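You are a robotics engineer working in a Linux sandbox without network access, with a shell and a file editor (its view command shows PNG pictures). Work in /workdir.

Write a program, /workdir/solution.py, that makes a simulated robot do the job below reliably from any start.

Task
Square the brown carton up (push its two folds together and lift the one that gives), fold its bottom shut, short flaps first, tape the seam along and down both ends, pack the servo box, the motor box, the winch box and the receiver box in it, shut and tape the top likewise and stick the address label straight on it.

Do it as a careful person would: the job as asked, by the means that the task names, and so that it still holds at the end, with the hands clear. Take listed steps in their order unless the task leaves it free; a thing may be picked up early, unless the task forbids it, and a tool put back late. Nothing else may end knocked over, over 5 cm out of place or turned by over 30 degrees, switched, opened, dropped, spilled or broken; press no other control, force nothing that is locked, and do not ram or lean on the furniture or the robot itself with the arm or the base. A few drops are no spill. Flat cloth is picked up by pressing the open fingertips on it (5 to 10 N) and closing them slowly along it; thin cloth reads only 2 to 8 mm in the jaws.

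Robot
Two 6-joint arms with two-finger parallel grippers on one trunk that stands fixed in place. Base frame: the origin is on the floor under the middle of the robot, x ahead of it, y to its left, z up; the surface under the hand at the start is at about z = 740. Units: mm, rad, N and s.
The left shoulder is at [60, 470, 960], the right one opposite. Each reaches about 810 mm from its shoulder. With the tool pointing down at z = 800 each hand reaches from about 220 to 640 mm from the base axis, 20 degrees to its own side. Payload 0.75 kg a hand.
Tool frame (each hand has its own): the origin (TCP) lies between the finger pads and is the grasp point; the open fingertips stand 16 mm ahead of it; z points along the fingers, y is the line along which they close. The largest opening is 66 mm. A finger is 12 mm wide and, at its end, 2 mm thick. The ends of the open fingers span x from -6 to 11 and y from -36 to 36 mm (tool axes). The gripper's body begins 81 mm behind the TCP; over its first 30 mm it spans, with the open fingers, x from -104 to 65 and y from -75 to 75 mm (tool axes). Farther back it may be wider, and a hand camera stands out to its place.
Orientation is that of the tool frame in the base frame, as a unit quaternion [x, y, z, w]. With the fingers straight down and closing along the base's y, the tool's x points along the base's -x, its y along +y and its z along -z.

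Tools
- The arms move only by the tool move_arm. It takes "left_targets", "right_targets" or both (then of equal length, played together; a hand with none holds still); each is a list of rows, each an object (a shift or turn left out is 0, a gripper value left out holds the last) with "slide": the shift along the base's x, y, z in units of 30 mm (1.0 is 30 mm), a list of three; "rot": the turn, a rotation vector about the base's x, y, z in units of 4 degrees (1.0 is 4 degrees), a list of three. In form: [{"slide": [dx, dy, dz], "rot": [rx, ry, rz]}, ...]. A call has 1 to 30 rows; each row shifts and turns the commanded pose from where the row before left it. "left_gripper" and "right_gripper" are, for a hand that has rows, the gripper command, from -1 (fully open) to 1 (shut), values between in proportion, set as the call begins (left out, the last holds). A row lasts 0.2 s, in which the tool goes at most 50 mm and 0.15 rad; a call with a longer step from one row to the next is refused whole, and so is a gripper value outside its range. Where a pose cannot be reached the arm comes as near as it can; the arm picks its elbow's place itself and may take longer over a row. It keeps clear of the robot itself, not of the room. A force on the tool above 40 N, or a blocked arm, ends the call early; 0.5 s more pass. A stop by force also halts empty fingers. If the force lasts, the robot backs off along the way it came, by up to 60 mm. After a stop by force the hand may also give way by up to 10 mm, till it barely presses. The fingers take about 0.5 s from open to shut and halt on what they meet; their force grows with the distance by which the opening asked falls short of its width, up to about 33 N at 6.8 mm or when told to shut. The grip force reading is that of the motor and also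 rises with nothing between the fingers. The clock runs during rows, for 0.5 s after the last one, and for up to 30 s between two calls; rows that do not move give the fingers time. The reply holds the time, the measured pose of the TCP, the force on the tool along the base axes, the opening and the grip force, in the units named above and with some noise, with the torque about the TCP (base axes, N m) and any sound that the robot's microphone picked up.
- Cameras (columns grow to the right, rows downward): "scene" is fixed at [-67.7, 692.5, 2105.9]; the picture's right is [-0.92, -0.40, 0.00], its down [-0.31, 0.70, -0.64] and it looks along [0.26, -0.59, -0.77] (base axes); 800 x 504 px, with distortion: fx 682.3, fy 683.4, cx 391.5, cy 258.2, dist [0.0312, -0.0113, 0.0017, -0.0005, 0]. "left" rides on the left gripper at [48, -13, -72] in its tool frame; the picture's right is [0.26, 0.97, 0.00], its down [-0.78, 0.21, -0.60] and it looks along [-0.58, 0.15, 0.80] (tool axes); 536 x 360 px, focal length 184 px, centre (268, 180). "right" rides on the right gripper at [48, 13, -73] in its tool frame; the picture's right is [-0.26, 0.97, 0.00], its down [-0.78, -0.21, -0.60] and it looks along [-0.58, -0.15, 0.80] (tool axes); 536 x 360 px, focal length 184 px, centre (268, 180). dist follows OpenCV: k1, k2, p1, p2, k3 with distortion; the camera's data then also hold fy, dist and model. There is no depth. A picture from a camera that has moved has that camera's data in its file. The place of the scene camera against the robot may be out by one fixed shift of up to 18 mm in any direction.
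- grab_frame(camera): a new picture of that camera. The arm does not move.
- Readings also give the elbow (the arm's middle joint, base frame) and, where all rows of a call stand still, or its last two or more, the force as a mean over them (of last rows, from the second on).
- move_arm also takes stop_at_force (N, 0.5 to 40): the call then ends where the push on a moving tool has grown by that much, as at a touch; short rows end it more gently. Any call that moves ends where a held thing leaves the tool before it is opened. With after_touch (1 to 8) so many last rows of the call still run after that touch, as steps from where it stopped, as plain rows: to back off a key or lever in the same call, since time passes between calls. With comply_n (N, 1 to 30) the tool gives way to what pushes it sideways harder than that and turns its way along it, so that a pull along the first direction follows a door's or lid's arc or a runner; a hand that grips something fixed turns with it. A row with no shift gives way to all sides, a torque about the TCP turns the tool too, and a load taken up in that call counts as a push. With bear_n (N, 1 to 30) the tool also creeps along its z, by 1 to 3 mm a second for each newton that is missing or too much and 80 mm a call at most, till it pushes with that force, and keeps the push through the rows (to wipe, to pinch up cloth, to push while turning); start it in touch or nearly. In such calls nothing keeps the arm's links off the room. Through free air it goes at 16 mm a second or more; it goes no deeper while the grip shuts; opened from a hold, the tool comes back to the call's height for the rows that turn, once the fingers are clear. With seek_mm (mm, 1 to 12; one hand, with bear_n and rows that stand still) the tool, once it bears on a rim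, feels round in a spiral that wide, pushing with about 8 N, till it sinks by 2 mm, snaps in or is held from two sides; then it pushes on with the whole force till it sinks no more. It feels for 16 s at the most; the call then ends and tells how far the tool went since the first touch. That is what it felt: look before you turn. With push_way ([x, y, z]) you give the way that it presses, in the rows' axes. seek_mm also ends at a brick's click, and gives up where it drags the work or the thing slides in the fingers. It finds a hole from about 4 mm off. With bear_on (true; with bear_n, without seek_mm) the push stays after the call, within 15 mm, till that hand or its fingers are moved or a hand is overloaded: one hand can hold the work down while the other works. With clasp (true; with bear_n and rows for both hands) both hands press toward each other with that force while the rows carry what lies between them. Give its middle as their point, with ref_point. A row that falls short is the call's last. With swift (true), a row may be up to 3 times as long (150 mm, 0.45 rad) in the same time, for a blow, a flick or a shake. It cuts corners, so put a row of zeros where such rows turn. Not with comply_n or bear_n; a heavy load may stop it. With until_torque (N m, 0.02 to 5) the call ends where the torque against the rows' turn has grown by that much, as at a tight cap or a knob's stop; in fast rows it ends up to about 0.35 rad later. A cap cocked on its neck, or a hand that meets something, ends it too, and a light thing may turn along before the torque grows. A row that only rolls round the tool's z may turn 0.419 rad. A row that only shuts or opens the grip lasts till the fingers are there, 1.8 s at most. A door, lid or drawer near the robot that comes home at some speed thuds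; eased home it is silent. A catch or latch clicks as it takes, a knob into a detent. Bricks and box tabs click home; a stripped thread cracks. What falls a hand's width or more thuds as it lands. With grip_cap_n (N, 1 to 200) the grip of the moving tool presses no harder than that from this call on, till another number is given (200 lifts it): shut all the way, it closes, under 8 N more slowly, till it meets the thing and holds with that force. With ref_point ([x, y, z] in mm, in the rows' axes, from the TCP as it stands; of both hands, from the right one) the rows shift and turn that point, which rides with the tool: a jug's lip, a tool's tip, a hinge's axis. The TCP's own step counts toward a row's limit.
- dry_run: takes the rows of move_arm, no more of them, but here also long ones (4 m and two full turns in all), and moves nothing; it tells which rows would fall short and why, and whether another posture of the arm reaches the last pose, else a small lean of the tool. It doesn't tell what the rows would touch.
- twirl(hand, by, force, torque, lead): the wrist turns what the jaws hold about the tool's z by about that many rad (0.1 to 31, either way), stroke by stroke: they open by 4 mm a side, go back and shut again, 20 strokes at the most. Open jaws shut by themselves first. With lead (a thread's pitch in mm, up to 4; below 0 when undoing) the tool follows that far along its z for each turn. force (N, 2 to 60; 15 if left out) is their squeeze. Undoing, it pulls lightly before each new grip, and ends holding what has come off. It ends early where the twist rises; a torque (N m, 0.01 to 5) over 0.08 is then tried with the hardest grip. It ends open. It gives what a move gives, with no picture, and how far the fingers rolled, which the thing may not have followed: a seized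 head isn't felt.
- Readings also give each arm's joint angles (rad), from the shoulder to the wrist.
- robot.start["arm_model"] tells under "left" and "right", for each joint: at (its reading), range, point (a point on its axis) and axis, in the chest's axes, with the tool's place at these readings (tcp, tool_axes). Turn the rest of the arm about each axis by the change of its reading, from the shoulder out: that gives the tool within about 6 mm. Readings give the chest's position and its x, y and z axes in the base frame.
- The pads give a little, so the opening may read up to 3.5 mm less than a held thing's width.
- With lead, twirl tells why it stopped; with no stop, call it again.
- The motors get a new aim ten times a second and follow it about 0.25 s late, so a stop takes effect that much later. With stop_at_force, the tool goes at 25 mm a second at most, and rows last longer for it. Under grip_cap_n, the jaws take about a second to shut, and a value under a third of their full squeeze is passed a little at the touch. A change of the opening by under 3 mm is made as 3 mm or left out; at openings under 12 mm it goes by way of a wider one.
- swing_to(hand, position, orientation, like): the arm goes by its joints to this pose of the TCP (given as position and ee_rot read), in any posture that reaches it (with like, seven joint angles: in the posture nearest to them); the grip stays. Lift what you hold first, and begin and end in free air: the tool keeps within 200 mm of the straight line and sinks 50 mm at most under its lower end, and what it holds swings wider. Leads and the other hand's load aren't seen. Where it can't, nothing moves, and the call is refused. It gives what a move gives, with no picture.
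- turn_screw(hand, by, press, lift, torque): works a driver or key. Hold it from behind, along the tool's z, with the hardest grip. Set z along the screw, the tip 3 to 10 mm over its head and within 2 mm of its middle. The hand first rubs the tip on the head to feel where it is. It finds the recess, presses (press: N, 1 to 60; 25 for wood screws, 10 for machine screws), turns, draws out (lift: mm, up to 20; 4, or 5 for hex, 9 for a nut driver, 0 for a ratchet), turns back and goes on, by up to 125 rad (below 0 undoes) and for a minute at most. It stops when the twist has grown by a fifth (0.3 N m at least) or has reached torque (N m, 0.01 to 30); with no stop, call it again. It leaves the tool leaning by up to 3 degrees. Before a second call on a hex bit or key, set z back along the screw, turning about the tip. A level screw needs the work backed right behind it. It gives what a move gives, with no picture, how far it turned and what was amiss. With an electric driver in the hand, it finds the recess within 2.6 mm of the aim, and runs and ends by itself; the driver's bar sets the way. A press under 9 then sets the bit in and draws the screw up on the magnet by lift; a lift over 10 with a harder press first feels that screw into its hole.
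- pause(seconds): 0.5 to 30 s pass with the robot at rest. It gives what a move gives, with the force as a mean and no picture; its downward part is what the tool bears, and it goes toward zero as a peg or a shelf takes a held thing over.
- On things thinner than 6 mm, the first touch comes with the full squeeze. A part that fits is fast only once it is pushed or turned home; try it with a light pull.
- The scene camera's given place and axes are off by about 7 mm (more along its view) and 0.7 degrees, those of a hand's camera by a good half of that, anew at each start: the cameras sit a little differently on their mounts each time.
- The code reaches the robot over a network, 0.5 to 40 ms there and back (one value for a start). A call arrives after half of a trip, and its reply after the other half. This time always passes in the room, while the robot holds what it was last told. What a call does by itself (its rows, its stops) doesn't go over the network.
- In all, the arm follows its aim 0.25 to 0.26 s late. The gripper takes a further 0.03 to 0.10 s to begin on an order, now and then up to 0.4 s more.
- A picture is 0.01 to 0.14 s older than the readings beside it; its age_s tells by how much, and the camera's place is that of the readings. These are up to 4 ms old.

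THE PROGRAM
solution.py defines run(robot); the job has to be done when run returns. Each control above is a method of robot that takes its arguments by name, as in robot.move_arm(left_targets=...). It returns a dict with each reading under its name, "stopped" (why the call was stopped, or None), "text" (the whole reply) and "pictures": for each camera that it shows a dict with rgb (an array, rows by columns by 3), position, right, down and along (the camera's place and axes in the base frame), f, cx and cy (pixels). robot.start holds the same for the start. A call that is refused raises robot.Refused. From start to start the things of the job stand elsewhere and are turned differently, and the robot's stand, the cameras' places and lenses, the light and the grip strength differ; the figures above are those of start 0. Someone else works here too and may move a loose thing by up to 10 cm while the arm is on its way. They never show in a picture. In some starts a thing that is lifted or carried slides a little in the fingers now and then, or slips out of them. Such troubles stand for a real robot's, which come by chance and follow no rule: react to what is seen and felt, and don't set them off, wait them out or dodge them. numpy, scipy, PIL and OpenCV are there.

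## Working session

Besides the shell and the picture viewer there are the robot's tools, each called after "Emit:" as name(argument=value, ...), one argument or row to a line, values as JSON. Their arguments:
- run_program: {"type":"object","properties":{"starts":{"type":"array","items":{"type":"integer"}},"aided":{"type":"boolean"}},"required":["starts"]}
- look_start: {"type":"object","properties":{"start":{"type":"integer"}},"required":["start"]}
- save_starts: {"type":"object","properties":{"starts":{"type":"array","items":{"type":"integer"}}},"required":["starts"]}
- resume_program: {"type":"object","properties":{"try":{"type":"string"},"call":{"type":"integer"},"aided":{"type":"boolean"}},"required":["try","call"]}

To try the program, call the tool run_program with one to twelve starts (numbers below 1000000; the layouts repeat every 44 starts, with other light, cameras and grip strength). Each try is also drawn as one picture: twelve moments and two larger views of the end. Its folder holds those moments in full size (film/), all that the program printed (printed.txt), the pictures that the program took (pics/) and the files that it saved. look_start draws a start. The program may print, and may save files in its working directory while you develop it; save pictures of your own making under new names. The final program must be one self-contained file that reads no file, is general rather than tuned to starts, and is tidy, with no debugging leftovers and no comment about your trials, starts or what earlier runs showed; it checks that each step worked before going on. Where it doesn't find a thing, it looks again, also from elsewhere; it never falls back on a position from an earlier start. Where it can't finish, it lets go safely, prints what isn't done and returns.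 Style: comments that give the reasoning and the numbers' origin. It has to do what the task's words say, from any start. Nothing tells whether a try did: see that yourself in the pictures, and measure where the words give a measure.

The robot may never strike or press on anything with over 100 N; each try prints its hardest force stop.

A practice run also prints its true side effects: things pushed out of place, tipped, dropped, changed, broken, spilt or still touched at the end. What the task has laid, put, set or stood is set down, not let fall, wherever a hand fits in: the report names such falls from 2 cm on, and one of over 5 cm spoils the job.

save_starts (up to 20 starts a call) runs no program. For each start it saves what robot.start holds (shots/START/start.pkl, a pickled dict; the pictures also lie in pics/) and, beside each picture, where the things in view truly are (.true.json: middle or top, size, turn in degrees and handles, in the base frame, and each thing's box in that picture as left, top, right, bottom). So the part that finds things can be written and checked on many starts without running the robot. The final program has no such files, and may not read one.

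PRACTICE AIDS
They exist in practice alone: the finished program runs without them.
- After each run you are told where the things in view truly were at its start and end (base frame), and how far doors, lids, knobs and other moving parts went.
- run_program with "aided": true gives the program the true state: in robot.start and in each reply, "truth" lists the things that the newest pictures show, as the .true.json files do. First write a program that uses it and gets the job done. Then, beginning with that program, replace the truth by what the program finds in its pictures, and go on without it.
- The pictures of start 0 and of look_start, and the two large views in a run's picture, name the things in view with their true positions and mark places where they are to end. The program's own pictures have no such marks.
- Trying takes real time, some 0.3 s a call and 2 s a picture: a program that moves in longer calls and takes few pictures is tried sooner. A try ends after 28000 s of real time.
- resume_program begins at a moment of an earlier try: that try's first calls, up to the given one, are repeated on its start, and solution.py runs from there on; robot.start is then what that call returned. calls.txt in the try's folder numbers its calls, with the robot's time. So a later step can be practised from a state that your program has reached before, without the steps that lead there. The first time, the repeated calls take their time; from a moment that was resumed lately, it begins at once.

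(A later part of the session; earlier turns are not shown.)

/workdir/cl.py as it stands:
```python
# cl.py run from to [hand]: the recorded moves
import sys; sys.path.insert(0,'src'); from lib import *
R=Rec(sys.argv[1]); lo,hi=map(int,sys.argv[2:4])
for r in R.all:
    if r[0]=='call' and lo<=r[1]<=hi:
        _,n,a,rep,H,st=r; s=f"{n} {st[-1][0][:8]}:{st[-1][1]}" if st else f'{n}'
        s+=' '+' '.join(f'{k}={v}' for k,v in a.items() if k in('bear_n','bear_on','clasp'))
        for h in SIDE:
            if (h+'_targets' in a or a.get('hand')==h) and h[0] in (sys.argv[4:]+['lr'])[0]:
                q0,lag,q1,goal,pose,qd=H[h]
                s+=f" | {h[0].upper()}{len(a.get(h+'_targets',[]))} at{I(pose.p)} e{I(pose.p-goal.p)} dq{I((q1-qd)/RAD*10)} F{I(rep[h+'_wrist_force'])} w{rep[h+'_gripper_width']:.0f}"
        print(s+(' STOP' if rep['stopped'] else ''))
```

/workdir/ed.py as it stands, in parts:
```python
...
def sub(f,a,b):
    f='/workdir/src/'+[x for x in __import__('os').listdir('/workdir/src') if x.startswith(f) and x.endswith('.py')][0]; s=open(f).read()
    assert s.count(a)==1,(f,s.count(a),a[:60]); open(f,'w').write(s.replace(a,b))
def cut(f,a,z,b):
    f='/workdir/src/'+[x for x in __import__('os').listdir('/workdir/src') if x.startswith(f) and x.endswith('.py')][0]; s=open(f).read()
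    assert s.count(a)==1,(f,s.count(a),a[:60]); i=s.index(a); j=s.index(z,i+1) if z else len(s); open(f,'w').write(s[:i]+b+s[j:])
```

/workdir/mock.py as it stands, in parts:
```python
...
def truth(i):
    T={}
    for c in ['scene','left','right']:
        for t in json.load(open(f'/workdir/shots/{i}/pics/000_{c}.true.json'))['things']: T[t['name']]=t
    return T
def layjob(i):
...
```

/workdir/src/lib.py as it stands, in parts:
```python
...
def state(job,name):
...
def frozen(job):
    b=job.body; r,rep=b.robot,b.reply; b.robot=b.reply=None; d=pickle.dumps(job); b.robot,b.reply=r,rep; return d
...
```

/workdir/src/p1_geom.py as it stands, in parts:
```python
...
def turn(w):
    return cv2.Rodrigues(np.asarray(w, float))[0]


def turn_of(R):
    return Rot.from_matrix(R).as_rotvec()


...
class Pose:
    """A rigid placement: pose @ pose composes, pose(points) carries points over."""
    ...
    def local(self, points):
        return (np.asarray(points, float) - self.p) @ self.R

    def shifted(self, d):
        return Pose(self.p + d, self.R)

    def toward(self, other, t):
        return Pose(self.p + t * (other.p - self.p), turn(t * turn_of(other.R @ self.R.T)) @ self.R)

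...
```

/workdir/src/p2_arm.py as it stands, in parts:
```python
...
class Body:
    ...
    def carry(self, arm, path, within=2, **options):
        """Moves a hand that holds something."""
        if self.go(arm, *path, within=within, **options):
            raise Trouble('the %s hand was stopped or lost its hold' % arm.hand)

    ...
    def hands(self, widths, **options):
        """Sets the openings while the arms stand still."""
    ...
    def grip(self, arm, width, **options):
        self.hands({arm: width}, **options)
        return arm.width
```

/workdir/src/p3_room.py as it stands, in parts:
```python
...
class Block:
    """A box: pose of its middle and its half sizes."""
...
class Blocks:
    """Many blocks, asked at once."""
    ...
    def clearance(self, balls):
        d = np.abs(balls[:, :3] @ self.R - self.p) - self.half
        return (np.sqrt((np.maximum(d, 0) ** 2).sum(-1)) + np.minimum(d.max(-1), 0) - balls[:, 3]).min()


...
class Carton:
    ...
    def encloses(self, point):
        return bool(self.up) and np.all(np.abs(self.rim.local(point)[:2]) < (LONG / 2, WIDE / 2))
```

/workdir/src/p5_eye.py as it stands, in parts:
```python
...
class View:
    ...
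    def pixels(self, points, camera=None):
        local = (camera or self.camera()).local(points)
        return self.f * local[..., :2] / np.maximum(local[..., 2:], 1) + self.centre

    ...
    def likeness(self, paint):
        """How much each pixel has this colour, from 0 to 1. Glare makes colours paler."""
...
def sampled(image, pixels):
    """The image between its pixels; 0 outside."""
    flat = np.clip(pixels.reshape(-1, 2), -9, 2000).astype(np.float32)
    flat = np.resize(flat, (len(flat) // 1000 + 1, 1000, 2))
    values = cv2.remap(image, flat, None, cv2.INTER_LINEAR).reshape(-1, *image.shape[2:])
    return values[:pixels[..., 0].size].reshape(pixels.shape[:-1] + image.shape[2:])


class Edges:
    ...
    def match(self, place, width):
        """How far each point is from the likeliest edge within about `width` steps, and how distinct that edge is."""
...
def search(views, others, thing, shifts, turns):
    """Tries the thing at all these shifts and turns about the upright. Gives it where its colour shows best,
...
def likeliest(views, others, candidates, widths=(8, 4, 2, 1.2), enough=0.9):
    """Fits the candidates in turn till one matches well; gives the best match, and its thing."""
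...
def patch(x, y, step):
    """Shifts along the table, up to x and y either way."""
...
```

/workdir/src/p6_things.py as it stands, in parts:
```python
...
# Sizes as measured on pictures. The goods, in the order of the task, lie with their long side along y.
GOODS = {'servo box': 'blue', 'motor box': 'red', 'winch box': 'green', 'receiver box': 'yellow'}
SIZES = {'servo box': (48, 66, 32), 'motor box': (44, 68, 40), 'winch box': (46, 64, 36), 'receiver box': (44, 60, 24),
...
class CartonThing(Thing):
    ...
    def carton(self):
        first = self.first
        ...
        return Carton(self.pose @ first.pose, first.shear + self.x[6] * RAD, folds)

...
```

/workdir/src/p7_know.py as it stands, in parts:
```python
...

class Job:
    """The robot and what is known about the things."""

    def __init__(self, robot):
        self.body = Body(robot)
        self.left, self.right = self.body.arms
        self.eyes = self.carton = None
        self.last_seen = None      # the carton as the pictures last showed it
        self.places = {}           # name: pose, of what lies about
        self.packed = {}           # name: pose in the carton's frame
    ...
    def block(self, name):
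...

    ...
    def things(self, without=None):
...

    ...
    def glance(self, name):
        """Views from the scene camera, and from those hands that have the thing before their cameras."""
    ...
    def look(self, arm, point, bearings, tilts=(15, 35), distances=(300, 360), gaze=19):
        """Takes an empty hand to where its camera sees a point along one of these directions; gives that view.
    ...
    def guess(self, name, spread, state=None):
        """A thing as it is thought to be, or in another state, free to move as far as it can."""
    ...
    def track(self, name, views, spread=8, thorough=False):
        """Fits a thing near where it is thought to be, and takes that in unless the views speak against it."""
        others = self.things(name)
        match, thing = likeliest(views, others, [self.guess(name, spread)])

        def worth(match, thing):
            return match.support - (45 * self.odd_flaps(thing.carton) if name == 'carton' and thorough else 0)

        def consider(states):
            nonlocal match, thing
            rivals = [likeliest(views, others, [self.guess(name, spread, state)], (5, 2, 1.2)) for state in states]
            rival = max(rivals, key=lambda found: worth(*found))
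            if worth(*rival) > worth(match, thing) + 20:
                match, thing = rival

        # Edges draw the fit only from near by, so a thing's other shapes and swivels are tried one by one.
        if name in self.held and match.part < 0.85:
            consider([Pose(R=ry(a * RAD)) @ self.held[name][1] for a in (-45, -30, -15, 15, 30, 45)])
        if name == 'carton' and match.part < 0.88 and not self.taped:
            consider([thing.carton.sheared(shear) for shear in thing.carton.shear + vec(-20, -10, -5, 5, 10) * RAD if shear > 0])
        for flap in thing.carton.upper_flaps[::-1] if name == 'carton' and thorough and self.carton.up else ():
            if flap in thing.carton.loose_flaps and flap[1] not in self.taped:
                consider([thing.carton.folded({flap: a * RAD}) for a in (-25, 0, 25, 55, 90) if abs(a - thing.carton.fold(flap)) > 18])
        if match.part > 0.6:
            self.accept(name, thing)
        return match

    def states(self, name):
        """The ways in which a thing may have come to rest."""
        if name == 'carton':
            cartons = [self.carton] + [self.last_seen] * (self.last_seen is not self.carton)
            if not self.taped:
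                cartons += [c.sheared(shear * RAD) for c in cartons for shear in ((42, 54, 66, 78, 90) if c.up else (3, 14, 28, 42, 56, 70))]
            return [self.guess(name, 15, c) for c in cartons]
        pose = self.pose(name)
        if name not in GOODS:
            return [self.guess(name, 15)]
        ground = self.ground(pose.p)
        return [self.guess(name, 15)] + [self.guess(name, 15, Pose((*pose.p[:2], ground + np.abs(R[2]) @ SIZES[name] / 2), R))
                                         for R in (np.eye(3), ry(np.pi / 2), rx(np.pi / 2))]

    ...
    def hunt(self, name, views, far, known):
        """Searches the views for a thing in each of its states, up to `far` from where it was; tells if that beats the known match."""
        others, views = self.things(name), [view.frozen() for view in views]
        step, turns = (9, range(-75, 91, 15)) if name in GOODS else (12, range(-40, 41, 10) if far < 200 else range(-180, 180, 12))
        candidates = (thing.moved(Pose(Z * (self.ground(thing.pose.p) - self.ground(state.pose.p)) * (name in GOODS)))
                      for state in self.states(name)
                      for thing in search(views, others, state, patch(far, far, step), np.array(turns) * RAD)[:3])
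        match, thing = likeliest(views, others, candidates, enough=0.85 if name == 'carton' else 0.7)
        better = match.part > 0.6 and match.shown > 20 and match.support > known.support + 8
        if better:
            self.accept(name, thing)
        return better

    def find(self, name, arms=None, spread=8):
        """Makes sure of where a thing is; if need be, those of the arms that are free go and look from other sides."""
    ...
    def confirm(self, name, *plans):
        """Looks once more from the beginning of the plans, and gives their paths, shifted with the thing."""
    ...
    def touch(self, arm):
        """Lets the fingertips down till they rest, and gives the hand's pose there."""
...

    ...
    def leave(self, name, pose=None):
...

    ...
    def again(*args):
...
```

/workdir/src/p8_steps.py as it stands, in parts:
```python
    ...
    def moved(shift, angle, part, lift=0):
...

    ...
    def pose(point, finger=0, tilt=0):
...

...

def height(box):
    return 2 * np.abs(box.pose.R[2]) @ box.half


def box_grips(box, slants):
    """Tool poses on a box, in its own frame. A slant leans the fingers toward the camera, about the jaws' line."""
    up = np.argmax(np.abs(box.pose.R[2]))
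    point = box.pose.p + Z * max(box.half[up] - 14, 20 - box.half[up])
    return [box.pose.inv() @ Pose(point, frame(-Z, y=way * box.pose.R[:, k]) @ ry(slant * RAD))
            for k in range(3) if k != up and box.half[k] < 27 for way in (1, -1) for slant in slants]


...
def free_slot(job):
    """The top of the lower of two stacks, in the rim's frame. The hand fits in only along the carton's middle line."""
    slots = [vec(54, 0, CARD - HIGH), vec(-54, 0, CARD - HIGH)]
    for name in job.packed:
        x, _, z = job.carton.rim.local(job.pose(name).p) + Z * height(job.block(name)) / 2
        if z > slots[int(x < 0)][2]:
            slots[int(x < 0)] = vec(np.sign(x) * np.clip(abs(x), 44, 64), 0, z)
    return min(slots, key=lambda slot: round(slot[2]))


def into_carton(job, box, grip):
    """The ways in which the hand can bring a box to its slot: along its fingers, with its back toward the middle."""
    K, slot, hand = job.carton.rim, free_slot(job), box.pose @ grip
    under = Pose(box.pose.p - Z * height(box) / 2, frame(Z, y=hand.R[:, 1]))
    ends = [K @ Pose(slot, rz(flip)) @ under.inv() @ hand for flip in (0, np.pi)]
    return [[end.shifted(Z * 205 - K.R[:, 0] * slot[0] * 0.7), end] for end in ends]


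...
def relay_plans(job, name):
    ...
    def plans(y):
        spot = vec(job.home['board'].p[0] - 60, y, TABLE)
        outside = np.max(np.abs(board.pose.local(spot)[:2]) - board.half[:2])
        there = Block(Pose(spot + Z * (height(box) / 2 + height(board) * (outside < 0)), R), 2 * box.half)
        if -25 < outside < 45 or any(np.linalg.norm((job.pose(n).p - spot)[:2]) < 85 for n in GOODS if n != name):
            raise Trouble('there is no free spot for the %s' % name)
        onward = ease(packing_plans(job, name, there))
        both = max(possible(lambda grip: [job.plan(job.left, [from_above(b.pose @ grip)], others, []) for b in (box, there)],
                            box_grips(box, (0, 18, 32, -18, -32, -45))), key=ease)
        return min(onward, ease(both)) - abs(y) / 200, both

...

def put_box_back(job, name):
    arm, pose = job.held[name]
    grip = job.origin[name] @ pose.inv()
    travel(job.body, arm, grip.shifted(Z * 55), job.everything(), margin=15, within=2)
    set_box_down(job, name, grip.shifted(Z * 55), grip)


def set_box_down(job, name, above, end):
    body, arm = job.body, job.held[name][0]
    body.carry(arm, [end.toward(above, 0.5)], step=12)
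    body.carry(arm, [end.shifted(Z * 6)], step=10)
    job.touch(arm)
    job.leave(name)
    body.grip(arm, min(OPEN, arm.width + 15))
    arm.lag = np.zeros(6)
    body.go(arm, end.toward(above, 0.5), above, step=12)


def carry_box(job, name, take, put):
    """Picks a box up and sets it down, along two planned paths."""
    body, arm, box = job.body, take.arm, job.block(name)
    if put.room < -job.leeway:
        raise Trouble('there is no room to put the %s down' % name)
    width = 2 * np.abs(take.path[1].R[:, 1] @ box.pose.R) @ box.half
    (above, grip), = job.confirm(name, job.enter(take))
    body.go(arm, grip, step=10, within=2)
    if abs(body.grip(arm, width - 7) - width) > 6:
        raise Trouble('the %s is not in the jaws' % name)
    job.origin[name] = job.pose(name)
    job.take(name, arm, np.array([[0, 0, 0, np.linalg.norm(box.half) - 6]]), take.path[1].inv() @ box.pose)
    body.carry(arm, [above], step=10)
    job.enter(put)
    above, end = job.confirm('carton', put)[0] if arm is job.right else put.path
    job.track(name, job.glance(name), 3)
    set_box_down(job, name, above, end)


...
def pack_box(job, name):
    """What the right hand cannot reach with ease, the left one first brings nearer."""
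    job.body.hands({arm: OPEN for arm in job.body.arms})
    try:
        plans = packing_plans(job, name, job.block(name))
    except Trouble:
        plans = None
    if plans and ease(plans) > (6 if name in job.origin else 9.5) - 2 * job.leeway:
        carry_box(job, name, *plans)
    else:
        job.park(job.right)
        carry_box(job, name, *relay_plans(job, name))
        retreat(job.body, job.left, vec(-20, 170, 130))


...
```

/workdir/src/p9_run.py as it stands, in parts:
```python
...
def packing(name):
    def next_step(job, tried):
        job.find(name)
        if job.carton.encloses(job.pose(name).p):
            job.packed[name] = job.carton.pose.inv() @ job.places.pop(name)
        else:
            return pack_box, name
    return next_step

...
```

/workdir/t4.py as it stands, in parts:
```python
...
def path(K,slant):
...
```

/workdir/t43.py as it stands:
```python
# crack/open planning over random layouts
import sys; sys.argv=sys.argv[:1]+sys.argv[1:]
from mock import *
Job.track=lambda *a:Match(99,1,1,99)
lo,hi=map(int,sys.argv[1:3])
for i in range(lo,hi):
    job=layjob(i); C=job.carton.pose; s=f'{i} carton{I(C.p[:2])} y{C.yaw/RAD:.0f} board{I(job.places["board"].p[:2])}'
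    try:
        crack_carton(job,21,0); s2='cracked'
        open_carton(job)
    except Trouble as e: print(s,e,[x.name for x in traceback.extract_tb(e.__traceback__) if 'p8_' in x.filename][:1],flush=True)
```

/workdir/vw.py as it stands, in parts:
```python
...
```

```bash
cd /workdir; python lg.py 119/13 150 345 -a | grep -n "gun\|rip\|snap\|tape" | cut -c1-170; grep -n "def put_gun_back" -B32 -A48 src/p8_steps.py; cat ed.py t2.py | head -40
```

```text
19:238 take_gun
21: 245 gun slr 148/85%/1.5 [590,-484,769] y-1 | err[3,1,0] y0
22: 255 gun sr 140/81%/2.6 [587,-489,973] y-21 held[47,-18,-5][0,8,0] | err[3,1,-1] y0
24: 261 gun slr 148/91%/2.3 [657,-330,934] y141 held[47,-18,-5][0,8,0] | err[5,-1,-3] y1
25:261 run_tape
28: 280 gun slr 130/91%/2.5 [534,-230,1086] y-24 held[56,-18,-5][0,7,-1] | err[3,-1,0] y-5
31: 303 gun slr 110/87%/2.5 [316,-57,1096] y-42 held[57,-18,-6][0,7,0] | err[0,-2,0] y-2
32:>>310 r 311 r 312 r 313 snap
33:324 put_gun_back
34: 326 gun sr 142/91%/2.6 [285,-31,1173] y-14 held[67,-6,-5][0,5,11] | err[2,-3,-1] y-10
36: 334 gun slr 96/48%/4.9! [601,-497,974] y-25 held[67,-6,-5][0,5,11] | err[18,17,-19] y18
38: 342 gun slr 127/85%/1.5 [599,-485,769] y0 | err[2,1,0] y0
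40:345 check_tape
495-            hand = gun_grip(slant).toward(held, slanted)
496-            at = vec(*grip.p[:2], TABLE + 3) + moved * vec(-drag, aside, 0) + Z * (R @ (hand.p - nose))[2]
497-            way.append(Pose(at, R @ hand.R))
498-        way.append(way[-1].shifted(Z * 130))
499-        track = right.traced(right.inverse(way[0])[1], between(way))
500-        if (track and min(map(joint_room, track)) > 0.12 and max(q[4] for q in track) < -0.4 and min(map(right.slack, way)) > 18
501-                and min(room.clearance(loaded.balls(q)) for q in track[3:]) > -job.leeway):
502-            return Plan(right, way, track[0], 0), Plan(right, way[::-1], track[-1], 0)
503-    raise Trouble('the right hand does not reach the tape gun')
504-
505-
506-def gun_at(job, place):
507-    return max(np.divide(job.pose('tape gun').gap(place), (25, 15 * RAD))) < 1
508-
509-
510-@patient
511-def take_gun(job):
512-    body, right, gun = job.body, job.right, job.pose('tape gun')
513-    body.hands({right: OPEN})
514-    path, = job.confirm('tape gun', job.enter(gun_way(job, gun, gun_grip(SLANT))[0]))
515-    body.go(right, path[1], step=10, within=2, grips={right: 56})
516-    body.go(right, path[2], step=3, grips={right: 0}, rest=3)
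517-    if not 17 < right.width < 27:
518-        raise Trouble('the tape gun is not in the jaws')
519-    # Its place stays the same from strip to strip, unless someone has moved it.
520-    job.origin.setdefault('tape gun', job.home['tape gun'] if gun_at(job, job.home['tape gun']) else job.pose('tape gun'))
521-    job.take('tape gun', right, GUN_BALLS, gun_grip(SLANT).inv())
522-    body.carry(right, path[3:-1], step=7)
523-    body.carry(right, path[-1:], step=12)
524-    job.track('tape gun', job.glance('tape gun'), 10)
525-
526-
527:def put_gun_back(job):
528-    """Sets the gun down the way that it was taken up. It may have slid in the jaws, so it is looked at on the way."""
529-    body, right, place = job.body, job.right, job.origin['tape gun']
530-    for _ in range(2):
531-        job.track('tape gun', job.glance('tape gun'), 10)
532-        path = job.enter(gun_way(job, place, job.held['tape gun'][1].inv())[1]).path
533-    body.carry(right, path[1:2], step=10)
534-    body.push(right, path[2:-2], step=7)
535-    body.go(right, path[-2], step=2, grips={right: 40}, rest=2)
536-    job.leave('tape gun', place)
537-    body.go(right, path[-1].shifted(Z * 30), step=12, grips={right: 56})
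538-
539-
540-def return_gun(job):
541-    take_gun(job)
542-    put_gun_back(job)
543-
544-
545-def aimed(job, angle, x, z):
546-    """The tool's pose with the roller at (x, z) of the rim, and the gun pointing `angle` down from the seam."""
547-    K = job.carton.rim
548-    return placed(ROLLER, K.R @ ry(angle * RAD) @ rx(np.pi / 2), K([x, 0, z])) @ job.held['tape gun'][1].inv()
549-
550-
551-def tape_plan(job):
552-    """The way up to the right end; from farther off it may be too tight by the leaflet."""
553-    way = [aimed(job, *stop) for stop in ((130, END + 14, -66), (130, END, TOP), (86, 100, TOP),
554-                                          (86, -END, TOP), (30, -END, 0), (30, -END, -45))]
555-    plan = job.plan(job.right, [[aimed(job, 130, END + gap, -66), way[0]] for gap in (42, 30, 18)], beyond=way[1:], enough=6)
556-    if min(abs(q[4]) for q in job.right.traced(plan.posture, between(plan.path + way[1:])) or [[0] * 6]) < 0.25:
557-        raise Trouble('the wrist would come straight along the seam')
558-    return plan
559-
560-
561-def twist_of(pried):
562-    """By how many degrees the gun is twisted in the jaws, when its handle has pried them so much further open."""
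563-    return np.interp(pried, (0, 0.8, 2.9, 6.5), (0, 4.5, 12, 22))
564-
565-
566-def sight_gun(job):
567-    views = [job.see(camera) for camera in ('scene', 'left', 'right')]
568-    job.track('carton', views, 4)
569-    job.track('tape gun', views, 8)
570-
571-
572-def run_tape(job):
573-    """One strip: up the right end, along the seam and down the left end. A stop is the gun's angle and the roller's x and z."""
574-    body, left, right = job.body, job.left, job.right
575-    plain, aside, deeper = right.width, 0, 0
# sub(file, old, new): exact, unique replacement; between(file, start, end, new): replace from start up to (not including) end
def sub(f,a,b):
    f='/workdir/src/'+[x for x in __import__('os').listdir('/workdir/src') if x.startswith(f) and x.endswith('.py')][0]; s=open(f).read()
    assert s.count(a)==1,(f,s.count(a),a[:60]); open(f,'w').write(s.replace(a,b))
def cut(f,a,z,b):
    f='/workdir/src/'+[x for x in __import__('os').listdir('/workdir/src') if x.startswith(f) and x.endswith('.py')][0]; s=open(f).read()
    assert s.count(a)==1,(f,s.count(a),a[:60]); i=s.index(a); j=s.index(z,i+1) if z else len(s); open(f,'w').write(s[:i]+b+s[j:])
# replay all first carton track records of each look
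import sys; sys.path.insert(0,'src'); from lib import *
for run in sys.argv[1:]:
    R=Rec(run); done=set(); out=[]; t0=time.time()
    for r in R.seen:
        if r[0]!='track' or r[2]!='carton' or r[1] in done or len(r[3])>3: continue
        done.add(r[1]); job,name,views=R.at(r[1]); t=tfit(FRESH)
        m=job.track(name,views,8,True)
        if m.part<.75 and job.hunt(name,views,130).support>m.support: m=job.track(name,views,8,True)
        c=job.carton
        if not t: continue
        bad=np.linalg.norm((c.middle-t.middle-job.gauge)[:2])>6 or abs(c.shear-t.shear)>4*RAD or any(abs(v-c.folds.get(k,0))>22*RAD for k,v in t.folds.items() if k[1]==c.up and f'brown carton {k[0]} {k[1]} flap' in FRESH)
        out.append((bad,round(m.part*100),r[1]))
        if bad and m.part>.5: print('  ',r[1],round(m.part*100),state(job,name))
    print(run,'good',sorted(p for b,p,n in out if not b)[:12],'of',len(out),round(time.time()-t0),'s')
```

```bash
cd /workdir; python - <<'E'
from ed import *
sub('p7',"""        if name in self.held and match.part < 0.85:
            consider([Pose(R=ry(a * RAD)) @ self.held[name][1] for a in (-45, -30, -15, 15, 30, 45)])
""","""        if name in self.held and match.part < 0.85:
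            consider([Pose(R=ry(a * RAD)) @ self.held[name][1] for a in (-45, -30, -15, 15, 30, 45)])
        if name in self.held and match.part < 0.7:      # it may have slid toward the fingertips, or been twisted
            slips = [Pose(Z * z, ry(a * RAD)) for z in (14, 28) for a in (-45, -22, 0, 22, 45)]
            twists = [Pose(R=turn(axis * a * RAD)) for axis in (X, Z) for a in (-12, 12)]
            consider([change @ self.held[name][1] for change in slips + twists])
""")
E
cat > t44.py <<'E'
import sys; sys.path.insert(0,'src'); from lib import *
R=Rec(sys.argv[1])
for n in sys.argv[2:]:
    job,name,views=R.at(int(n)); t=time.time(); m=job.track(name,views,10 if 'gun' in name else 3); print(n,m,state(job,name),round(time.time()-t,1))
    if name in job.held: print('   R',I(turn_of(job.held[name][1].R)/RAD), I(turn_of(job.pose(name).R)/RAD))
E
python t44.py 119/13 590 334 326; python vw.py 119/13:334
```

```text
590 Match(shown=np.float64(83.0), part=np.float64(0.9518072289156626), doubt=np.float64(3.236916430449858), support=np.float64(93.0)) [448,-269,970] y78 held[-6,0,34] | err[2,0,0] y-0 2.0
   R [115,-115,-24] [-32,-26,75]
334 Match(shown=np.float64(96.0), part=np.float64(0.4791666666666667), doubt=np.float64(4.858570709366835), support=np.float64(-43.0)) [601,-497,974] y-25 held[67,-6,-5][0,5,11] | err[18,17,-19] y18 2.3
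   R [-179,-18,8] [72,-2,-31]
326 Match(shown=np.float64(142.0), part=np.float64(0.9084507042253521), doubt=np.float64(2.6263412133003334), support=np.float64(119.5)) [285,-31,1173] y-14 held[67,-6,-5][0,5,11] | err[2,-3,-1] y-10 0.1
   R [-179,-18,8] [98,44,-92]
```

View /workdir/v/a.png

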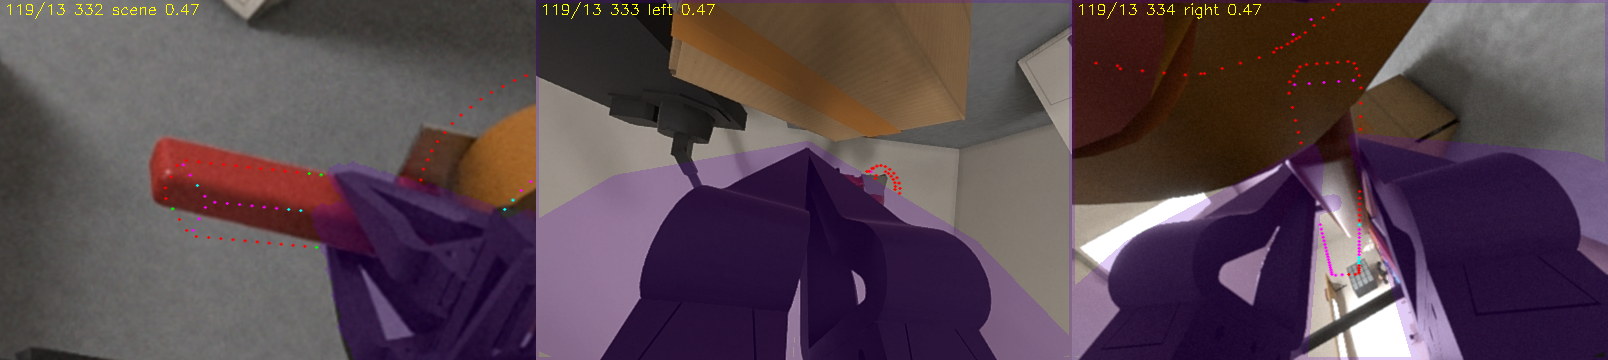

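```bash
cd /workdir; python - <<'E'
from ed import *
cut('p7',"""        if name in self.held and match.part < 0.85:
""","""        if name == 'carton' and match.part < 0.88""","""        if name in self.held and match.part < 0.85:
            square = squared(self.held[name][1])
            consider([Pose(R=ry(a * RAD)) @ square for a in (-45, -30, -15, 0, 15, 30, 45)])
            if match.part < 0.7:      # it may have slid toward the fingertips
                consider([Pose(Z * z, ry(a * RAD)) @ square for z in (14, 28) for a in (-45, -22, 0, 22, 45)])
""")
sub('p7',"""class Job:
""","""def squared(held):
    \"\"\"A held thing's pose once the jaws lie flat on it again.\"\"\"
    normal = max([*held.R.T, *-held.R.T], key=lambda axis: axis[1])
    return Pose(R=turn(np.cross(normal, Y))) @ held


class Job:
""")
E
python t44.py 119/13 590 334 326; python vw.py 119/13:326; python cl.py 119_start13 310 338 r | cut -c1-150
```

```text
590 Match(shown=np.float64(83.0), part=np.float64(0.9518072289156626), doubt=np.float64(3.2425641667548333), support=np.float64(93.0)) [448,-269,970] y78 held[-6,0,34] | err[2,0,0] y-0 1.8
   R [114,-115,-23] [-32,-26,75]
334 Match(shown=np.float64(77.0), part=np.float64(0.7012987012987013), doubt=np.float64(4.218566620422031), support=np.float64(41.5)) [587,-513,995] y-44 held[55,-18,-30][0,30,1] | err[4,0,2] y-1 0.9
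   R [174,1,-46] [66,-30,-37]
326 Match(shown=np.float64(142.0), part=np.float64(0.9084507042253521), doubt=np.float64(2.6263412133003334), support=np.float64(119.5)) [285,-31,1173] y-14 held[67,-6,-5][0,5,11] | err[2,-3,-1] y-10 0.1
   R [-179,-18,8] [98,44,-92]
310 roll:584  | R18 at[198,33,1053] e[-5,3,-4] dq[2,4,-1,-10,8,33] F[-3,3,-12] w27
311 roll:584  | R6 at[196,29,1040] e[-8,2,0] dq[6,0,2,-15,1,24] F[-4,6,3] w28
312 roll:584  | R7 at[197,29,1024] e[-8,3,2] dq[5,-4,1,-16,6,26] F[-5,6,2] w28
313 roll:584  | R14 at[224,10,1046] e[-8,6,0] dq[7,3,-5,-9,3,18] F[-3,17,-7] w28
314 free:607  | R16 at[236,4,1068] e[9,-7,2] dq[-9,-10,6,9,6,-31] F[1,-1,-11] w27
315 free:607  | R1 at[228,9,1076] e[0,-3,10] dq[1,-11,0,6,-1,0] F[0,-10,-1] w26
316 free:607  | R1 at[227,12,1066] e[0,1,0] dq[1,1,-1,1,-1,2] F[-3,-10,-3] w26
317 free:607  | R16 at[220,19,1140] e[1,1,-2] dq[-1,3,0,-1,0,4] F[0,0,-13] w26
318 run_tape:659  | R8 at[265,-15,1237] e[0,3,0] dq[2,6,-6,5,-3,-7] F[-1,3,-11] w25
319 run_tape:659  | R1 at[266,-18,1240] e[2,0,3] dq[-3,0,-6,4,5,-5] F[2,11,-3] w25
320 run_tape:659  | R1 at[266,-19,1237] e[1,-1,0] dq[-3,-1,-1,3,5,-2] F[5,11,0] w25
321 run_tape:660 
322 run_tape:660 
323 run_tape:660 
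324 run_tape:661 
327 put_gun_:532  | R30 at[569,-272,1210] e[2,-5,6] dq[-10,5,-22,-18,-9,32] F[-13,0,-5] w23
328 put_gun_:532  | R11 at[533,-477,974] e[-4,-1,-1] dq[-3,2,1,-3,-10,-3] F[-11,6,-3] w22
329 put_gun_:532  | R1 at[536,-477,976] e[-1,-2,1] dq[-2,2,-5,-4,-8,5] F[-4,0,-8] w22
330 put_gun_:532  | R1 at[539,-476,976] e[2,-1,1] dq[0,2,-6,0,2,3] F[12,-6,-6] w22
331 put_gun_:532  | R1 at[538,-476,974] e[1,0,-1] dq[0,2,-2,0,0,1] F[13,-4,-8] w22
335 put_gun_:532  | R2 at[536,-475,975] e[-1,1,0] dq[0,1,1,1,-2,1] F[14,-5,-8] w22
336 put_gun_:533  | R13 at[536,-477,846] e[-1,-1,1] dq[-2,-1,1,2,-3,-2] F[-11,5,1] w22
337 put_gun_:534  | R29 at[538,-502,773] e[1,-1,1] dq[-5,1,-3,13,-4,-28] F[12,-2,-9] w22
338 put_gun_:535  | R6 at[539,-502,771] e[2,-1,5] dq[-3,-5,0,7,1,-28] F[1,-1,2] w40
```

```bash
cd /workdir; sed -n 1,40p src/p3_room.py; python - <<'E'
from ed import *
cut('p8',"def height(box):","def box_grips","")
sub('p8',"box.pose.p - Z * height(box) / 2","box.pose.p - Z * box.height / 2")
sub('p8',"Z * height(job.block(name)) / 2","Z * job.block(name).height / 2")
sub('p8',"(height(box) / 2 + height(board) * (outside < 0))","(box.height / 2 + board.height * (outside < 0))")
cut('p8',"def set_box_down","def carry_box",'''def set_box_down(job, name, above, end):
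    """The box may have slid toward the fingertips since its way was planned; the hand then stops that much higher."""
    body, arm, planned = job.body, job.held[name][0], job.block(name)
    job.track(name, job.glance(name), 3)
    end = end.shifted(Z * max(0, planned.bottom - job.block(name).bottom))
    body.carry(arm, [end.toward(above, 0.5)], step=12)
    body.carry(arm, [end.shifted(Z * 6)], step=10)
    job.touch(arm)
    job.leave(name)
    body.grip(arm, min(OPEN, arm.width + 15))
    arm.lag = np.zeros(6)
    body.go(arm, end.toward(above, 0.5), above, step=12)


''')
sub('p8',"""    above, end = job.confirm('carton', put)[0] if arm is job.right else put.path
    job.track(name, job.glance(name), 3)
    set_box_down(job, name, above, end)
""","""    set_box_down(job, name, *(job.confirm('carton', put)[0] if arm is job.right else put.path))
""")
sub('p8',"""    job.body.hands({arm: OPEN for arm in job.body.arms})
    try:
        plans = packing_plans""","""    if name in job.held:      # the carton was moved while the box was on its way
        put_box_back(job, name)
    job.body.hands({arm: OPEN for arm in job.body.arms})
    try:
        plans = packing_plans""")
E
grep -n "height(" src/*.py
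```

```text
# ---------------------------------------------------------------- what is in the way

class Block:
    """A box: pose of its middle and its half sizes."""

    def __init__(self, pose, size):
        self.pose, self.half = pose, np.asarray(size, float) / 2


def span(pose, low, high):
    """The block between two corners given in `pose`."""
    low, high = np.asarray(low, float), np.asarray(high, float)
    return Block(pose @ Pose((low + high) / 2), np.abs(high - low))


class Blocks:
    """Many blocks, asked at once."""

    def __init__(self, blocks):
        self.R = np.array([b.pose.R for b in blocks])
        self.p = np.array([b.pose.p @ b.pose.R for b in blocks])[:, None]
        self.half = np.array([b.half for b in blocks])[:, None]

    def clearance(self, balls):
        d = np.abs(balls[:, :3] @ self.R - self.p) - self.half
        return (np.sqrt((np.maximum(d, 0) ** 2).sum(-1)) + np.minimum(d.max(-1), 0) - balls[:, 3]).min()


def apart(a, b):
    return (np.linalg.norm(a[:, None, :3] - b[None, :, :3], axis=2) - a[:, None, 3] - b[None, :, 3]).min()


# ---------------------------------------------------------------- the carton

# Sizes between the creases, measured on the pictures. The carton's frame has its origin in the
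# middle of the front wall's outer face; x runs from the bottom to the top, y along the wall to the
# left, z toward the back wall. Lying flat or squared up, its axes are about the robot's.
LONG, WIDE, HIGH, FLAP, CARD = 240.0, 170.0, 101.0, 85.0, 4.0
WALLS = ('front', 'left', 'back', 'right')
```

```bash
cd /workdir; python - <<'E'
from ed import *
sub('p3','''        self.pose, self.half = pose, np.asarray(size, float) / 2
''','''        self.pose, self.half = pose, np.asarray(size, float) / 2

    @property
    def height(self):
        return 2 * np.abs(self.pose.R[2]) @ self.half

    @property
    def bottom(self):
        return self.pose.p[2] - self.height / 2

    def under(self, point):
        return np.all(np.abs(self.pose.local(vec(*point[:2], self.pose.p[2]))) < self.half)
''')
cut('p7',"        ground = self.ground(pose.p)\n","        match, thing = likeliest(views, others, candidates",'''        levels = TABLE + 2 * CARD + vec(0, 36) if self.carton.encloses(pose.p) else [self.ground(pose.p)]
        return [self.guess(name, 15)] + [self.guess(name, 15, Pose((*pose.p[:2], level + np.abs(R[2]) @ SIZES[name] / 2), R))
                                         for R in (np.eye(3), ry(np.pi / 2), rx(np.pi / 2)) for level in levels]

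    def ground(self, point):
        """The height at which a box would lie here: on the table or the carton's floor, on the board or on a packed box."""
        tops = [block.bottom + block.height for block in map(self.block, ('board', *self.packed)) if block.under(point)]
        return max([TABLE + 2 * CARD * self.carton.encloses(point), *tops])

    def hunt(self, name, views, far, known):
        """Searches the views for a thing in each of its states, up to `far` from where it was; tells if that beats the known match."""
        def landed(thing):
            return thing.moved(Pose(Z * (self.ground(thing.pose.p) - Block(thing.pose, SIZES[name]).bottom))) if name in GOODS else thing

        others, views = self.things(name), [view.frozen() for view in views]
        step, turns = (9, range(-75, 91, 15)) if name in GOODS else (12, range(-40, 41, 10) if far < 200 else range(-180, 180, 12))
        candidates = (landed(thing) for state in self.states(name)
                      for thing in search(views, others, state, patch(far, far, step), np.array(turns) * RAD)[:3])
''')
sub('p8','''def put_box_back(job, name):''','''def find_box(job, name):
    """One that has slipped from the jaws into the carton may lean on the others; then its colour has to tell where it is."""
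    try:
        job.find(name)
    except Trouble:
        spots = job.carton.rim(patch(110, 75, 5) - Z * (HIGH - 45))
        view = job.look(job.right, spots.mean(0), (-90, 0, 90, 180), (0, 10), (300, 340))
        like = sampled(view.likeness(PAINT[GOODS[name]]) * view.clear, view.pixels(spots)) > 0.5
        if like.sum() < 25:      # half of its smallest face
            raise
        job.places[name] = Pose(spots[like].mean(0))


def put_box_back(job, name):''')
sub('p9','''        job.find(name)
        if job.carton.encloses(job.pose(name).p):
            job.packed[name] = job.carton.pose.inv() @ job.places.pop(name)
        else:
            return pack_box, name
''','''        find_box(job, name)
        if not job.carton.encloses(job.pose(name).p):
            return pack_box, name
        job.track('carton', job.glance('carton'), 6)
        job.packed[name] = job.carton.pose.inv() @ job.places.pop(name)
''')
E
cat > t45.py <<'E'
import sys; sys.path.insert(0,'src'); from lib import *
R=Rec('119/13')
for r in R.seen:
    if r[0]=='hunt' and 655<r[1]<672:
        job,name,views=R.at(r[1]); t=time.time(); m=job.track(name,views,8,True); ok=job.hunt(name,views,130,m); print(r[1],ok,state(job,name),round(time.time()-t,1))
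        v=views[-1]; spots = job.carton.rim(patch(110, 75, 5) - Z * (HIGH - 45))
        for nm in GOODS:
            like = sampled(v.likeness(PAINT[GOODS[nm]]) * v.clear, v.pixels(spots)) > 0.5; print('    ',v.name,nm,like.sum(), I(spots[like].mean(0)) if like.any() else '')
print(TR['receiver box'])
for n in (602,541,490):
    job,name,views=R.at(n); v=views[-1]; spots = job.carton.rim(patch(110, 75, 5) - Z * (HIGH - 45))
    print(n,[(nm,(sampled(v.likeness(PAINT[GOODS[nm]]) * v.clear, v.pixels(spots)) > 0.5).sum()) for nm in GOODS])
E
python t45.py 2>&1 | grep -v " 0 $"
```

```text
657 False [415,-262,751] y1 | err[85,-20,-50] y-77 2.0
659 False [415,-262,751] y1 | err[85,-20,-50] y-77 2.7
     right receiver box 2 [410,-210,789]
661 False [415,-262,751] y1 | err[85,-20,-50] y-77 3.4
     left motor box 12 [379,-264,789]
     left winch box 52 [453,-288,789]
663 False [415,-262,751] y1 | err[85,-20,-50] y-77 4.2
     right motor box 39 [385,-260,789]
     right winch box 49 [455,-275,789]
     right receiver box 1 [315,-248,789]
665 False [415,-262,751] y1 | err[85,-20,-50] y-77 4.8
     left motor box 11 [395,-262,789]
     left winch box 106 [459,-281,789]
667 False [415,-262,751] y1 | err[85,-20,-50] y-77 5.7
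     right motor box 42 [384,-263,789]
     right winch box 31 [480,-275,789]
     right receiver box 40 [325,-240,789]
669 False [415,-262,751] y1 | err[85,-20,-50] y-77 6.5
{'name': 'receiver box', 'centre': [333.0, -246.0, 801.0], 'size': [60.0, 44.0, 24.0], 'yaw': 168.0, 'tilt': 153, 'foot_top_z': [776.0, 825.0]}
602 [('servo box', np.int64(0)), ('motor box', np.int64(97)), ('winch box', np.int64(86)), ('receiver box', np.int64(0))]
541 [('servo box', np.int64(0)), ('motor box', np.int64(113)), ('winch box', np.int64(0)), ('receiver box', np.int64(0))]
490 [('servo box', np.int64(29)), ('motor box', np.int64(1)), ('winch box', np.int64(0)), ('receiver box', np.int64(0))]
```

```bash
cd /workdir; sed -i 's/if like.sum() < 25:      # half of its smallest face/if like.sum() < 15:      # a third of its smallest face/' src/p8_steps.py; cat mock.py | head -70; (timeout 280 python t43.py 100 160 > /tmp/a.txt & timeout 280 python t43.py 160 220 > /tmp/b.txt; wait); cat /tmp/a.txt /tmp/b.txt
```

```text
# kinematic dry run of the whole job: perfect tracking, no physics, no pictures
import sys,json,os; sys.path.insert(0,'/workdir/src'); import lib; from lib import *
class Mock:
    class Refused(Exception): pass
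    def __init__(s):
        s.q={h:PARKED[h].copy() for h in SIDE}; s.L={h:Links(h) for h in SIDE}; FRICTION[:]=0; WEIGHTS[:]=0; s.w={'left':66.,'right':66.}; s.t=0; s.n=0; s.start=s.reply()
    def reply(s):
        r={'time_s':s.t,'stopped':None,'text':'','heard':'rip, snap'}
        for h in SIDE: r[h+'_joint angles']=np.insert(s.q[h],2,0); r[h+'_gripper_width']=s.w[h]; r[h+'_gripper_force']=33
        return r
    def swing_to(s,hand,like,**k):
        s.n+=1; s.t+=1.5; s.q[hand]=np.delete(like,2); return s.reply()
    def move_arm(s,**k):
        s.n+=1
        for h,L in s.L.items():
            P=L.forward(s.q[h]); bad=0
            for row in k.get(h+'_targets') or []:
                P=Pose(P.p+30*np.array(row.get('slide',[0,0,0])),turn(4*RAD*np.array(row.get('rot',[0,0,0]),float))@P.R); s.q[h]=L.follow(P,s.q[h])
                if (joint_room(s.q[h])<0 or L.slack(P)<0) and not bad: bad=1; log('  MOCK: out of reach',h,P.p,s.q[h].round(2))
            if h+'_gripper' in k:
                w=(1-k[h+'_gripper'])*33; st=[f.name for f in traceback.extract_stack()]
                s.w[h]=2.2 if 'pinch_flaps' in st or ('tip_up' in st or 'draw_square' in st) and w==0 else 21 if 'take_gun' in st and w==0 else w+6 if 'carry_box' in st else w
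        d=apart(*[a.balls(s.q[a.hand]) for a in s.job.body.arms])
        if d<12: log('  MOCK: arms',round(d),'apart at',s.n)
        s.t+=.5+.2*max(len(k.get(h+'_targets') or []) for h in SIDE)
        return s.reply()
def truth(i):
    T={}
    for c in ['scene','left','right']:
        for t in json.load(open(f'/workdir/shots/{i}/pics/000_{c}.true.json'))['things']: T[t['name']]=t
    return T
def layjob(i):
    rng=np.random.default_rng(i); job=Job(Mock()); job.body.robot.job=job; T=truth(i) if i<20 else {}
    cx,cy=np.subtract(T['address label']['centre'][:2],(124,230)) if T else (rng.uniform(395,506),rng.uniform(-234,-32))
    u=lambda a,b=None:np.r_[rng.uniform(-a,a,2),0]; yaw=lambda a:rz(rng.uniform(-a,a)*RAD)
    B=Pose(vec(cx-61,cy+245,744.5)+u(8),yaw(4)); P={'board':B,'feeder':Pose((cx+124,cy+230,815),yaw(3)),'tape gun':Pose(vec(cx+40,cy-415,769)+u(40)*(1.5,.3,0),rz(10*RAD)@yaw(16))}
    for n,(x,y) in zip(GOODS,((-47,50),(-47,-50),(47,50),(47,-50))): P[n]=B@Pose((x,y,4.5+SIZES[n][2]/2),yaw(6))
    for n in P:
        if TNAME.get(n,n) in T: P[n]=tpose(T[TNAME.get(n,n)])
    C=tpose(T['brown carton'],740) if 'brown carton' in T else Pose(vec(cx,cy,740)+u(30),yaw(9))
    job.carton=job.last_seen=Carton(C,3*RAD); job.places=P; job.home=dict(P); job.set_walls(); job.eyes=Eyes(job.body); return job
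Job.find=lambda *a:None; Job.see=lambda *a:None; Job.track=lambda *a:Match(99,1,1,99); Job.glance=lambda *a:[]; Eyes.shoot=lambda *a:(0,0,0); Eyes.view=lambda *a:None
RNG=np.random.default_rng(0)
def jiggle(job,name,*a):
    if name=='carton' and traceback.extract_stack()[-2].name=='seen_carton' and getattr(job,'jig',None)!=job.body.robot.n:
        m=job.carton.middle; job.carton=job.carton.moved(placed(m,rz(RNG.normal()*3*RAD),m+np.r_[RNG.normal(size=2)*7,0])); job.jig=job.body.robot.n
if os.environ.get('FUZZ'): Job.find=jiggle
def play(i,first=0,last=99):
    global RNG; RNG=np.random.default_rng(i); job=layjob(i); t0=time.time()
    try:
        for what,nxt in STAGES[first:last]: pursue(job,nxt)
        free_hands(job); log(i,'DONE',job.body.robot.n,'calls',round(job.body.robot.t),'s; cpu',round(time.time()-t0))
    except Trouble as e: log(i,'FAILED',what,e)
if __name__=='__main__':
    tr=Job.track; instrument(); Job.track=tr; Eyes.view=lambda *a:None; lib.frozen=lambda j:0
    import lib as _l; _l.tape_shows=lambda j,v:np.ones(1,bool)*(j.body.robot.n%2>-1)
    lo,hi=map(int,os.environ.get('ST','0,99').split(','))
    for i in sys.argv[1:]: play(int(i),lo,hi)
101 carton[472,-138] y1 board[443,85] the left hand has no room for its next step ['crack_carton']
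106 carton[483,-238] y-8 board[437,19] the left arm has no posture for its next step ['crack_carton']
  MOCK: out of reach left [440.6 -77.  758.9] [0.9 1.2 0.6 0.3 1.  1.9]
  MOCK: out of reach left [440.9 -79.5 758.9] [0.9 1.2 0.5 0.2 1.  2. ]
  MOCK: out of reach left [439.  -80.8 759. ] [0.9 1.2 0.5 0.3 1.  2. ]
120 carton[471,-219] y-3 board[425,25] the left hand has no room for its next step ['crack_carton']
  MOCK: out of reach left [ 414.1 -104.1  758.9] [1.  1.2 0.6 0.1 1.  2.3]
  MOCK: out of reach left [ 414.1 -104.1  758.9] [1.  1.2 0.6 0.1 1.  2.3]
  MOCK: out of reach left [ 412.1 -105.3  759. ] [1.  1.2 0.6 0.1 1.  2.3]
  MOCK: out of reach left [433.5 -95.4 758.9] [ 1.   1.2  0.6  0.   0.9 -2.6]
  MOCK: out of reach left [ 433.6 -106.6  758.9] [ 1.   1.4  0.2  0.   1.1 -2.6]
  MOCK: out of reach left [ 431.4 -107.9  758.9] [ 1.   1.4  0.2  0.   1.1 -2.6]
  MOCK: out of reach left [ 420.  -114.6  759.7] [ 1.   1.4  0.3  0.   1.1 -2.6]
  MOCK: out of reach left [444.5 -87.9 760.4] [ 0.9  1.2  0.5  0.1  1.  -0.2]
  MOCK: out of reach left [444.5 -87.9 760.4] [ 0.9  1.2  0.5  0.1  1.  -0.2]
  MOCK: out of reach left [441.8 -89.8 760.5] [ 0.9  1.2  0.5  0.1  1.  -0.2]
144 carton[457,-204] y-6 board[419,17] the left hand has no room for its next step ['crack_carton']
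  MOCK: out of reach left [517.5 -24.  758.9] [0.8 1.2 0.6 0.1 1.  2.2]
  MOCK: out of reach left [517.1 -33.9 758.9] [0.8 1.3 0.4 0.1 1.  2.3]
  MOCK: out of reach left [514.5 -36.1 759. ] [0.8 1.3 0.4 0.1 1.  2.3]
  MOCK: out of reach left [500.7 -45.  760.8] [0.8 1.3 0.5 0.2 1.  2.3]
163 carton[475,-222] y5 board[425,21] the left hand has no room for its next step ['crack_carton']
166 carton[487,-173] y-9 board[417,41] the left hand has no room for its next step ['crack_carton']
178 carton[506,-230] y-1 board[411,25] the left arm has no posture for its next step ['crack_carton']
  MOCK: out of reach left [438.6 -91.8 758.9] [ 1.   1.2  0.6  0.   0.9 -2.7]
  MOCK: out of reach left [438.6 -94.3 758.9] [ 1.   1.2  0.5  0.   1.  -2.7]
  MOCK: out of reach left [436.4 -95.7 758.9] [ 1.   1.2  0.5  0.   1.  -2.7]
205 carton[517,-164] y8 board[440,52] the left hand has no room for its next step ['crack_carton']
215 carton[504,-198] y5 board[443,26] the left hand has no room for its next step ['crack_carton']
```

```bash
cd /workdir; cat > t46.py <<'E'
from mock import *
for i in list(range(20))+[101,106,120,144,163,166,178,205,215]:
    job=layjob(i); C=job.carton.pose; T=truth(i) if i<20 else {}
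    fold=C([-34,124,0]); gap=Blocks([job.block('board')]).clearance(np.array([[*C([x,124,4]),0] for x in (-64,0,34)]))
    print(i,'carton',I(C.p[:2]),round(C.yaw/RAD),'board',I(job.places['board'].p[:2]),'reach',round(np.linalg.norm(fold[:2]-(60,470))),'gap',round(gap),'gun',I(job.places['tape gun'].p[:2]),'' if 'brown carton' in T else '(made up)', '' if 'goods board' in T else 'nb')
E
python t46.py; grep -l "crack_carton" runs/1[01]*/log.txt | while read f; do echo $(echo $f | cut -d/ -f2) $(grep -c " crack_carton [0-9]" $f) $(grep "!!.*\(crack\|open\)_carton" $f | cut -c1-90); done
```

```text
0 carton [350,-270] -5 board [339,-6] reach 669 gap 36 gun [483,-639]  
1 carton [395,-148] 0 board [331,104] reach 578 gap 21 gun [412,-565]  
2 carton [435,-172] 2 board [390,113] reach 619 gap 61 gun [504,-545]  
3 carton [362,-75] -7 board [335,198] reach 505 gap 40 gun [387,-449]  
4 carton [363,-127] 1 board [334,156] reach 544 gap 53 gun [452,-504]  
5 carton [395,-198] 0 board [340,57] reach 622 gap 31 gun [381,-616]  
6 carton [437,-89] 4 board [427,214] reach 551 gap 74 gun [593,-460]  
7 carton [442,-161] -3 board [431,106] reach 617 gap 41 gun [522,-550]  
8 carton [459,-171] -5 board [426,116] reach 637 gap 57 gun [579,-566]  
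9 carton [419,-178] 6 board [390,107] reach 613 gap 58 gun [511,-553] (made up) 
10 carton [374,-205] -6 board [339,61] reach 622 gap 37 gun [446,-609]  
11 carton [462,-116] 5 board [433,166] reach 587 gap 58 gun [504,-470]  
12 carton [417,-164] 1 board [383,110] reach 603 gap 49 gun [467,-569]  
13 carton [481,-128] 4 board [437,153] reach 609 gap 55 gun [484,-502]  
14 carton [419,-85] 9 board [373,211] reach 534 gap 68 gun [505,-459]  
15 carton [408,-183] -8 board [374,108] reach 621 gap 59 gun [499,-551]  
16 carton [395,-48] 0 board [329,197] reach 496 gap 16 gun [450,-474]  
17 carton [465,-215] 11 board [434,59] reach 668 gap 43 gun [501,-616]  
18 carton [495,-148] 0 board [432,100] reach 636 gap 22 gun [515,-553]  nb
19 carton [448,-236] 1 board [433,54] reach 681 gap 64 gun [529,-590]  nb
101 carton [472,-138] 1 board [443,85] reach 613 gap -4 gun [584,-580] (made up) nb
106 carton [483,-238] -8 board [437,19] reach 709 gap 25 gun [523,-648] (made up) nb
120 carton [471,-219] -3 board [425,25] reach 681 gap 17 gun [535,-641] (made up) nb
144 carton [457,-204] -6 board [419,17] reach 663 gap -4 gun [576,-629] (made up) nb
163 carton [475,-222] 5 board [425,21] reach 681 gap 15 gun [509,-653] (made up) nb
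166 carton [487,-173] -9 board [417,41] reach 660 gap -4 gun [507,-623] (made up) nb
178 carton [506,-230] -1 board [411,25] reach 709 gap 28 gun [556,-634] (made up) nb
205 carton [517,-164] 8 board [440,52] reach 657 gap -4 gun [531,-613] (made up) nb
215 carton [504,-198] 5 board [443,26] reach 677 gap -3 gun [531,-638] (made up) nb
100_start0 9 !!200 crack_carton: Trouble('the left hand has no room for its next step') line [87, 55]
100_start14 1
100_start17 3
100_start9 1
102_start0 1
102_start11 2
102_start16 2
102_start17 1
103_start16 1
103_start19 1
103_start2 1
103_start6 1
104_start1 1
104_start4 1
104_start5 1
104_start7 1
112_start10 2
112_start12 1
112_start8 1
112_start9 1
119_start10 2 !!55 crack_carton: Trouble('the left hand was stopped') line [90]
119_start13 1
119_start15 1
119_start18 1
```

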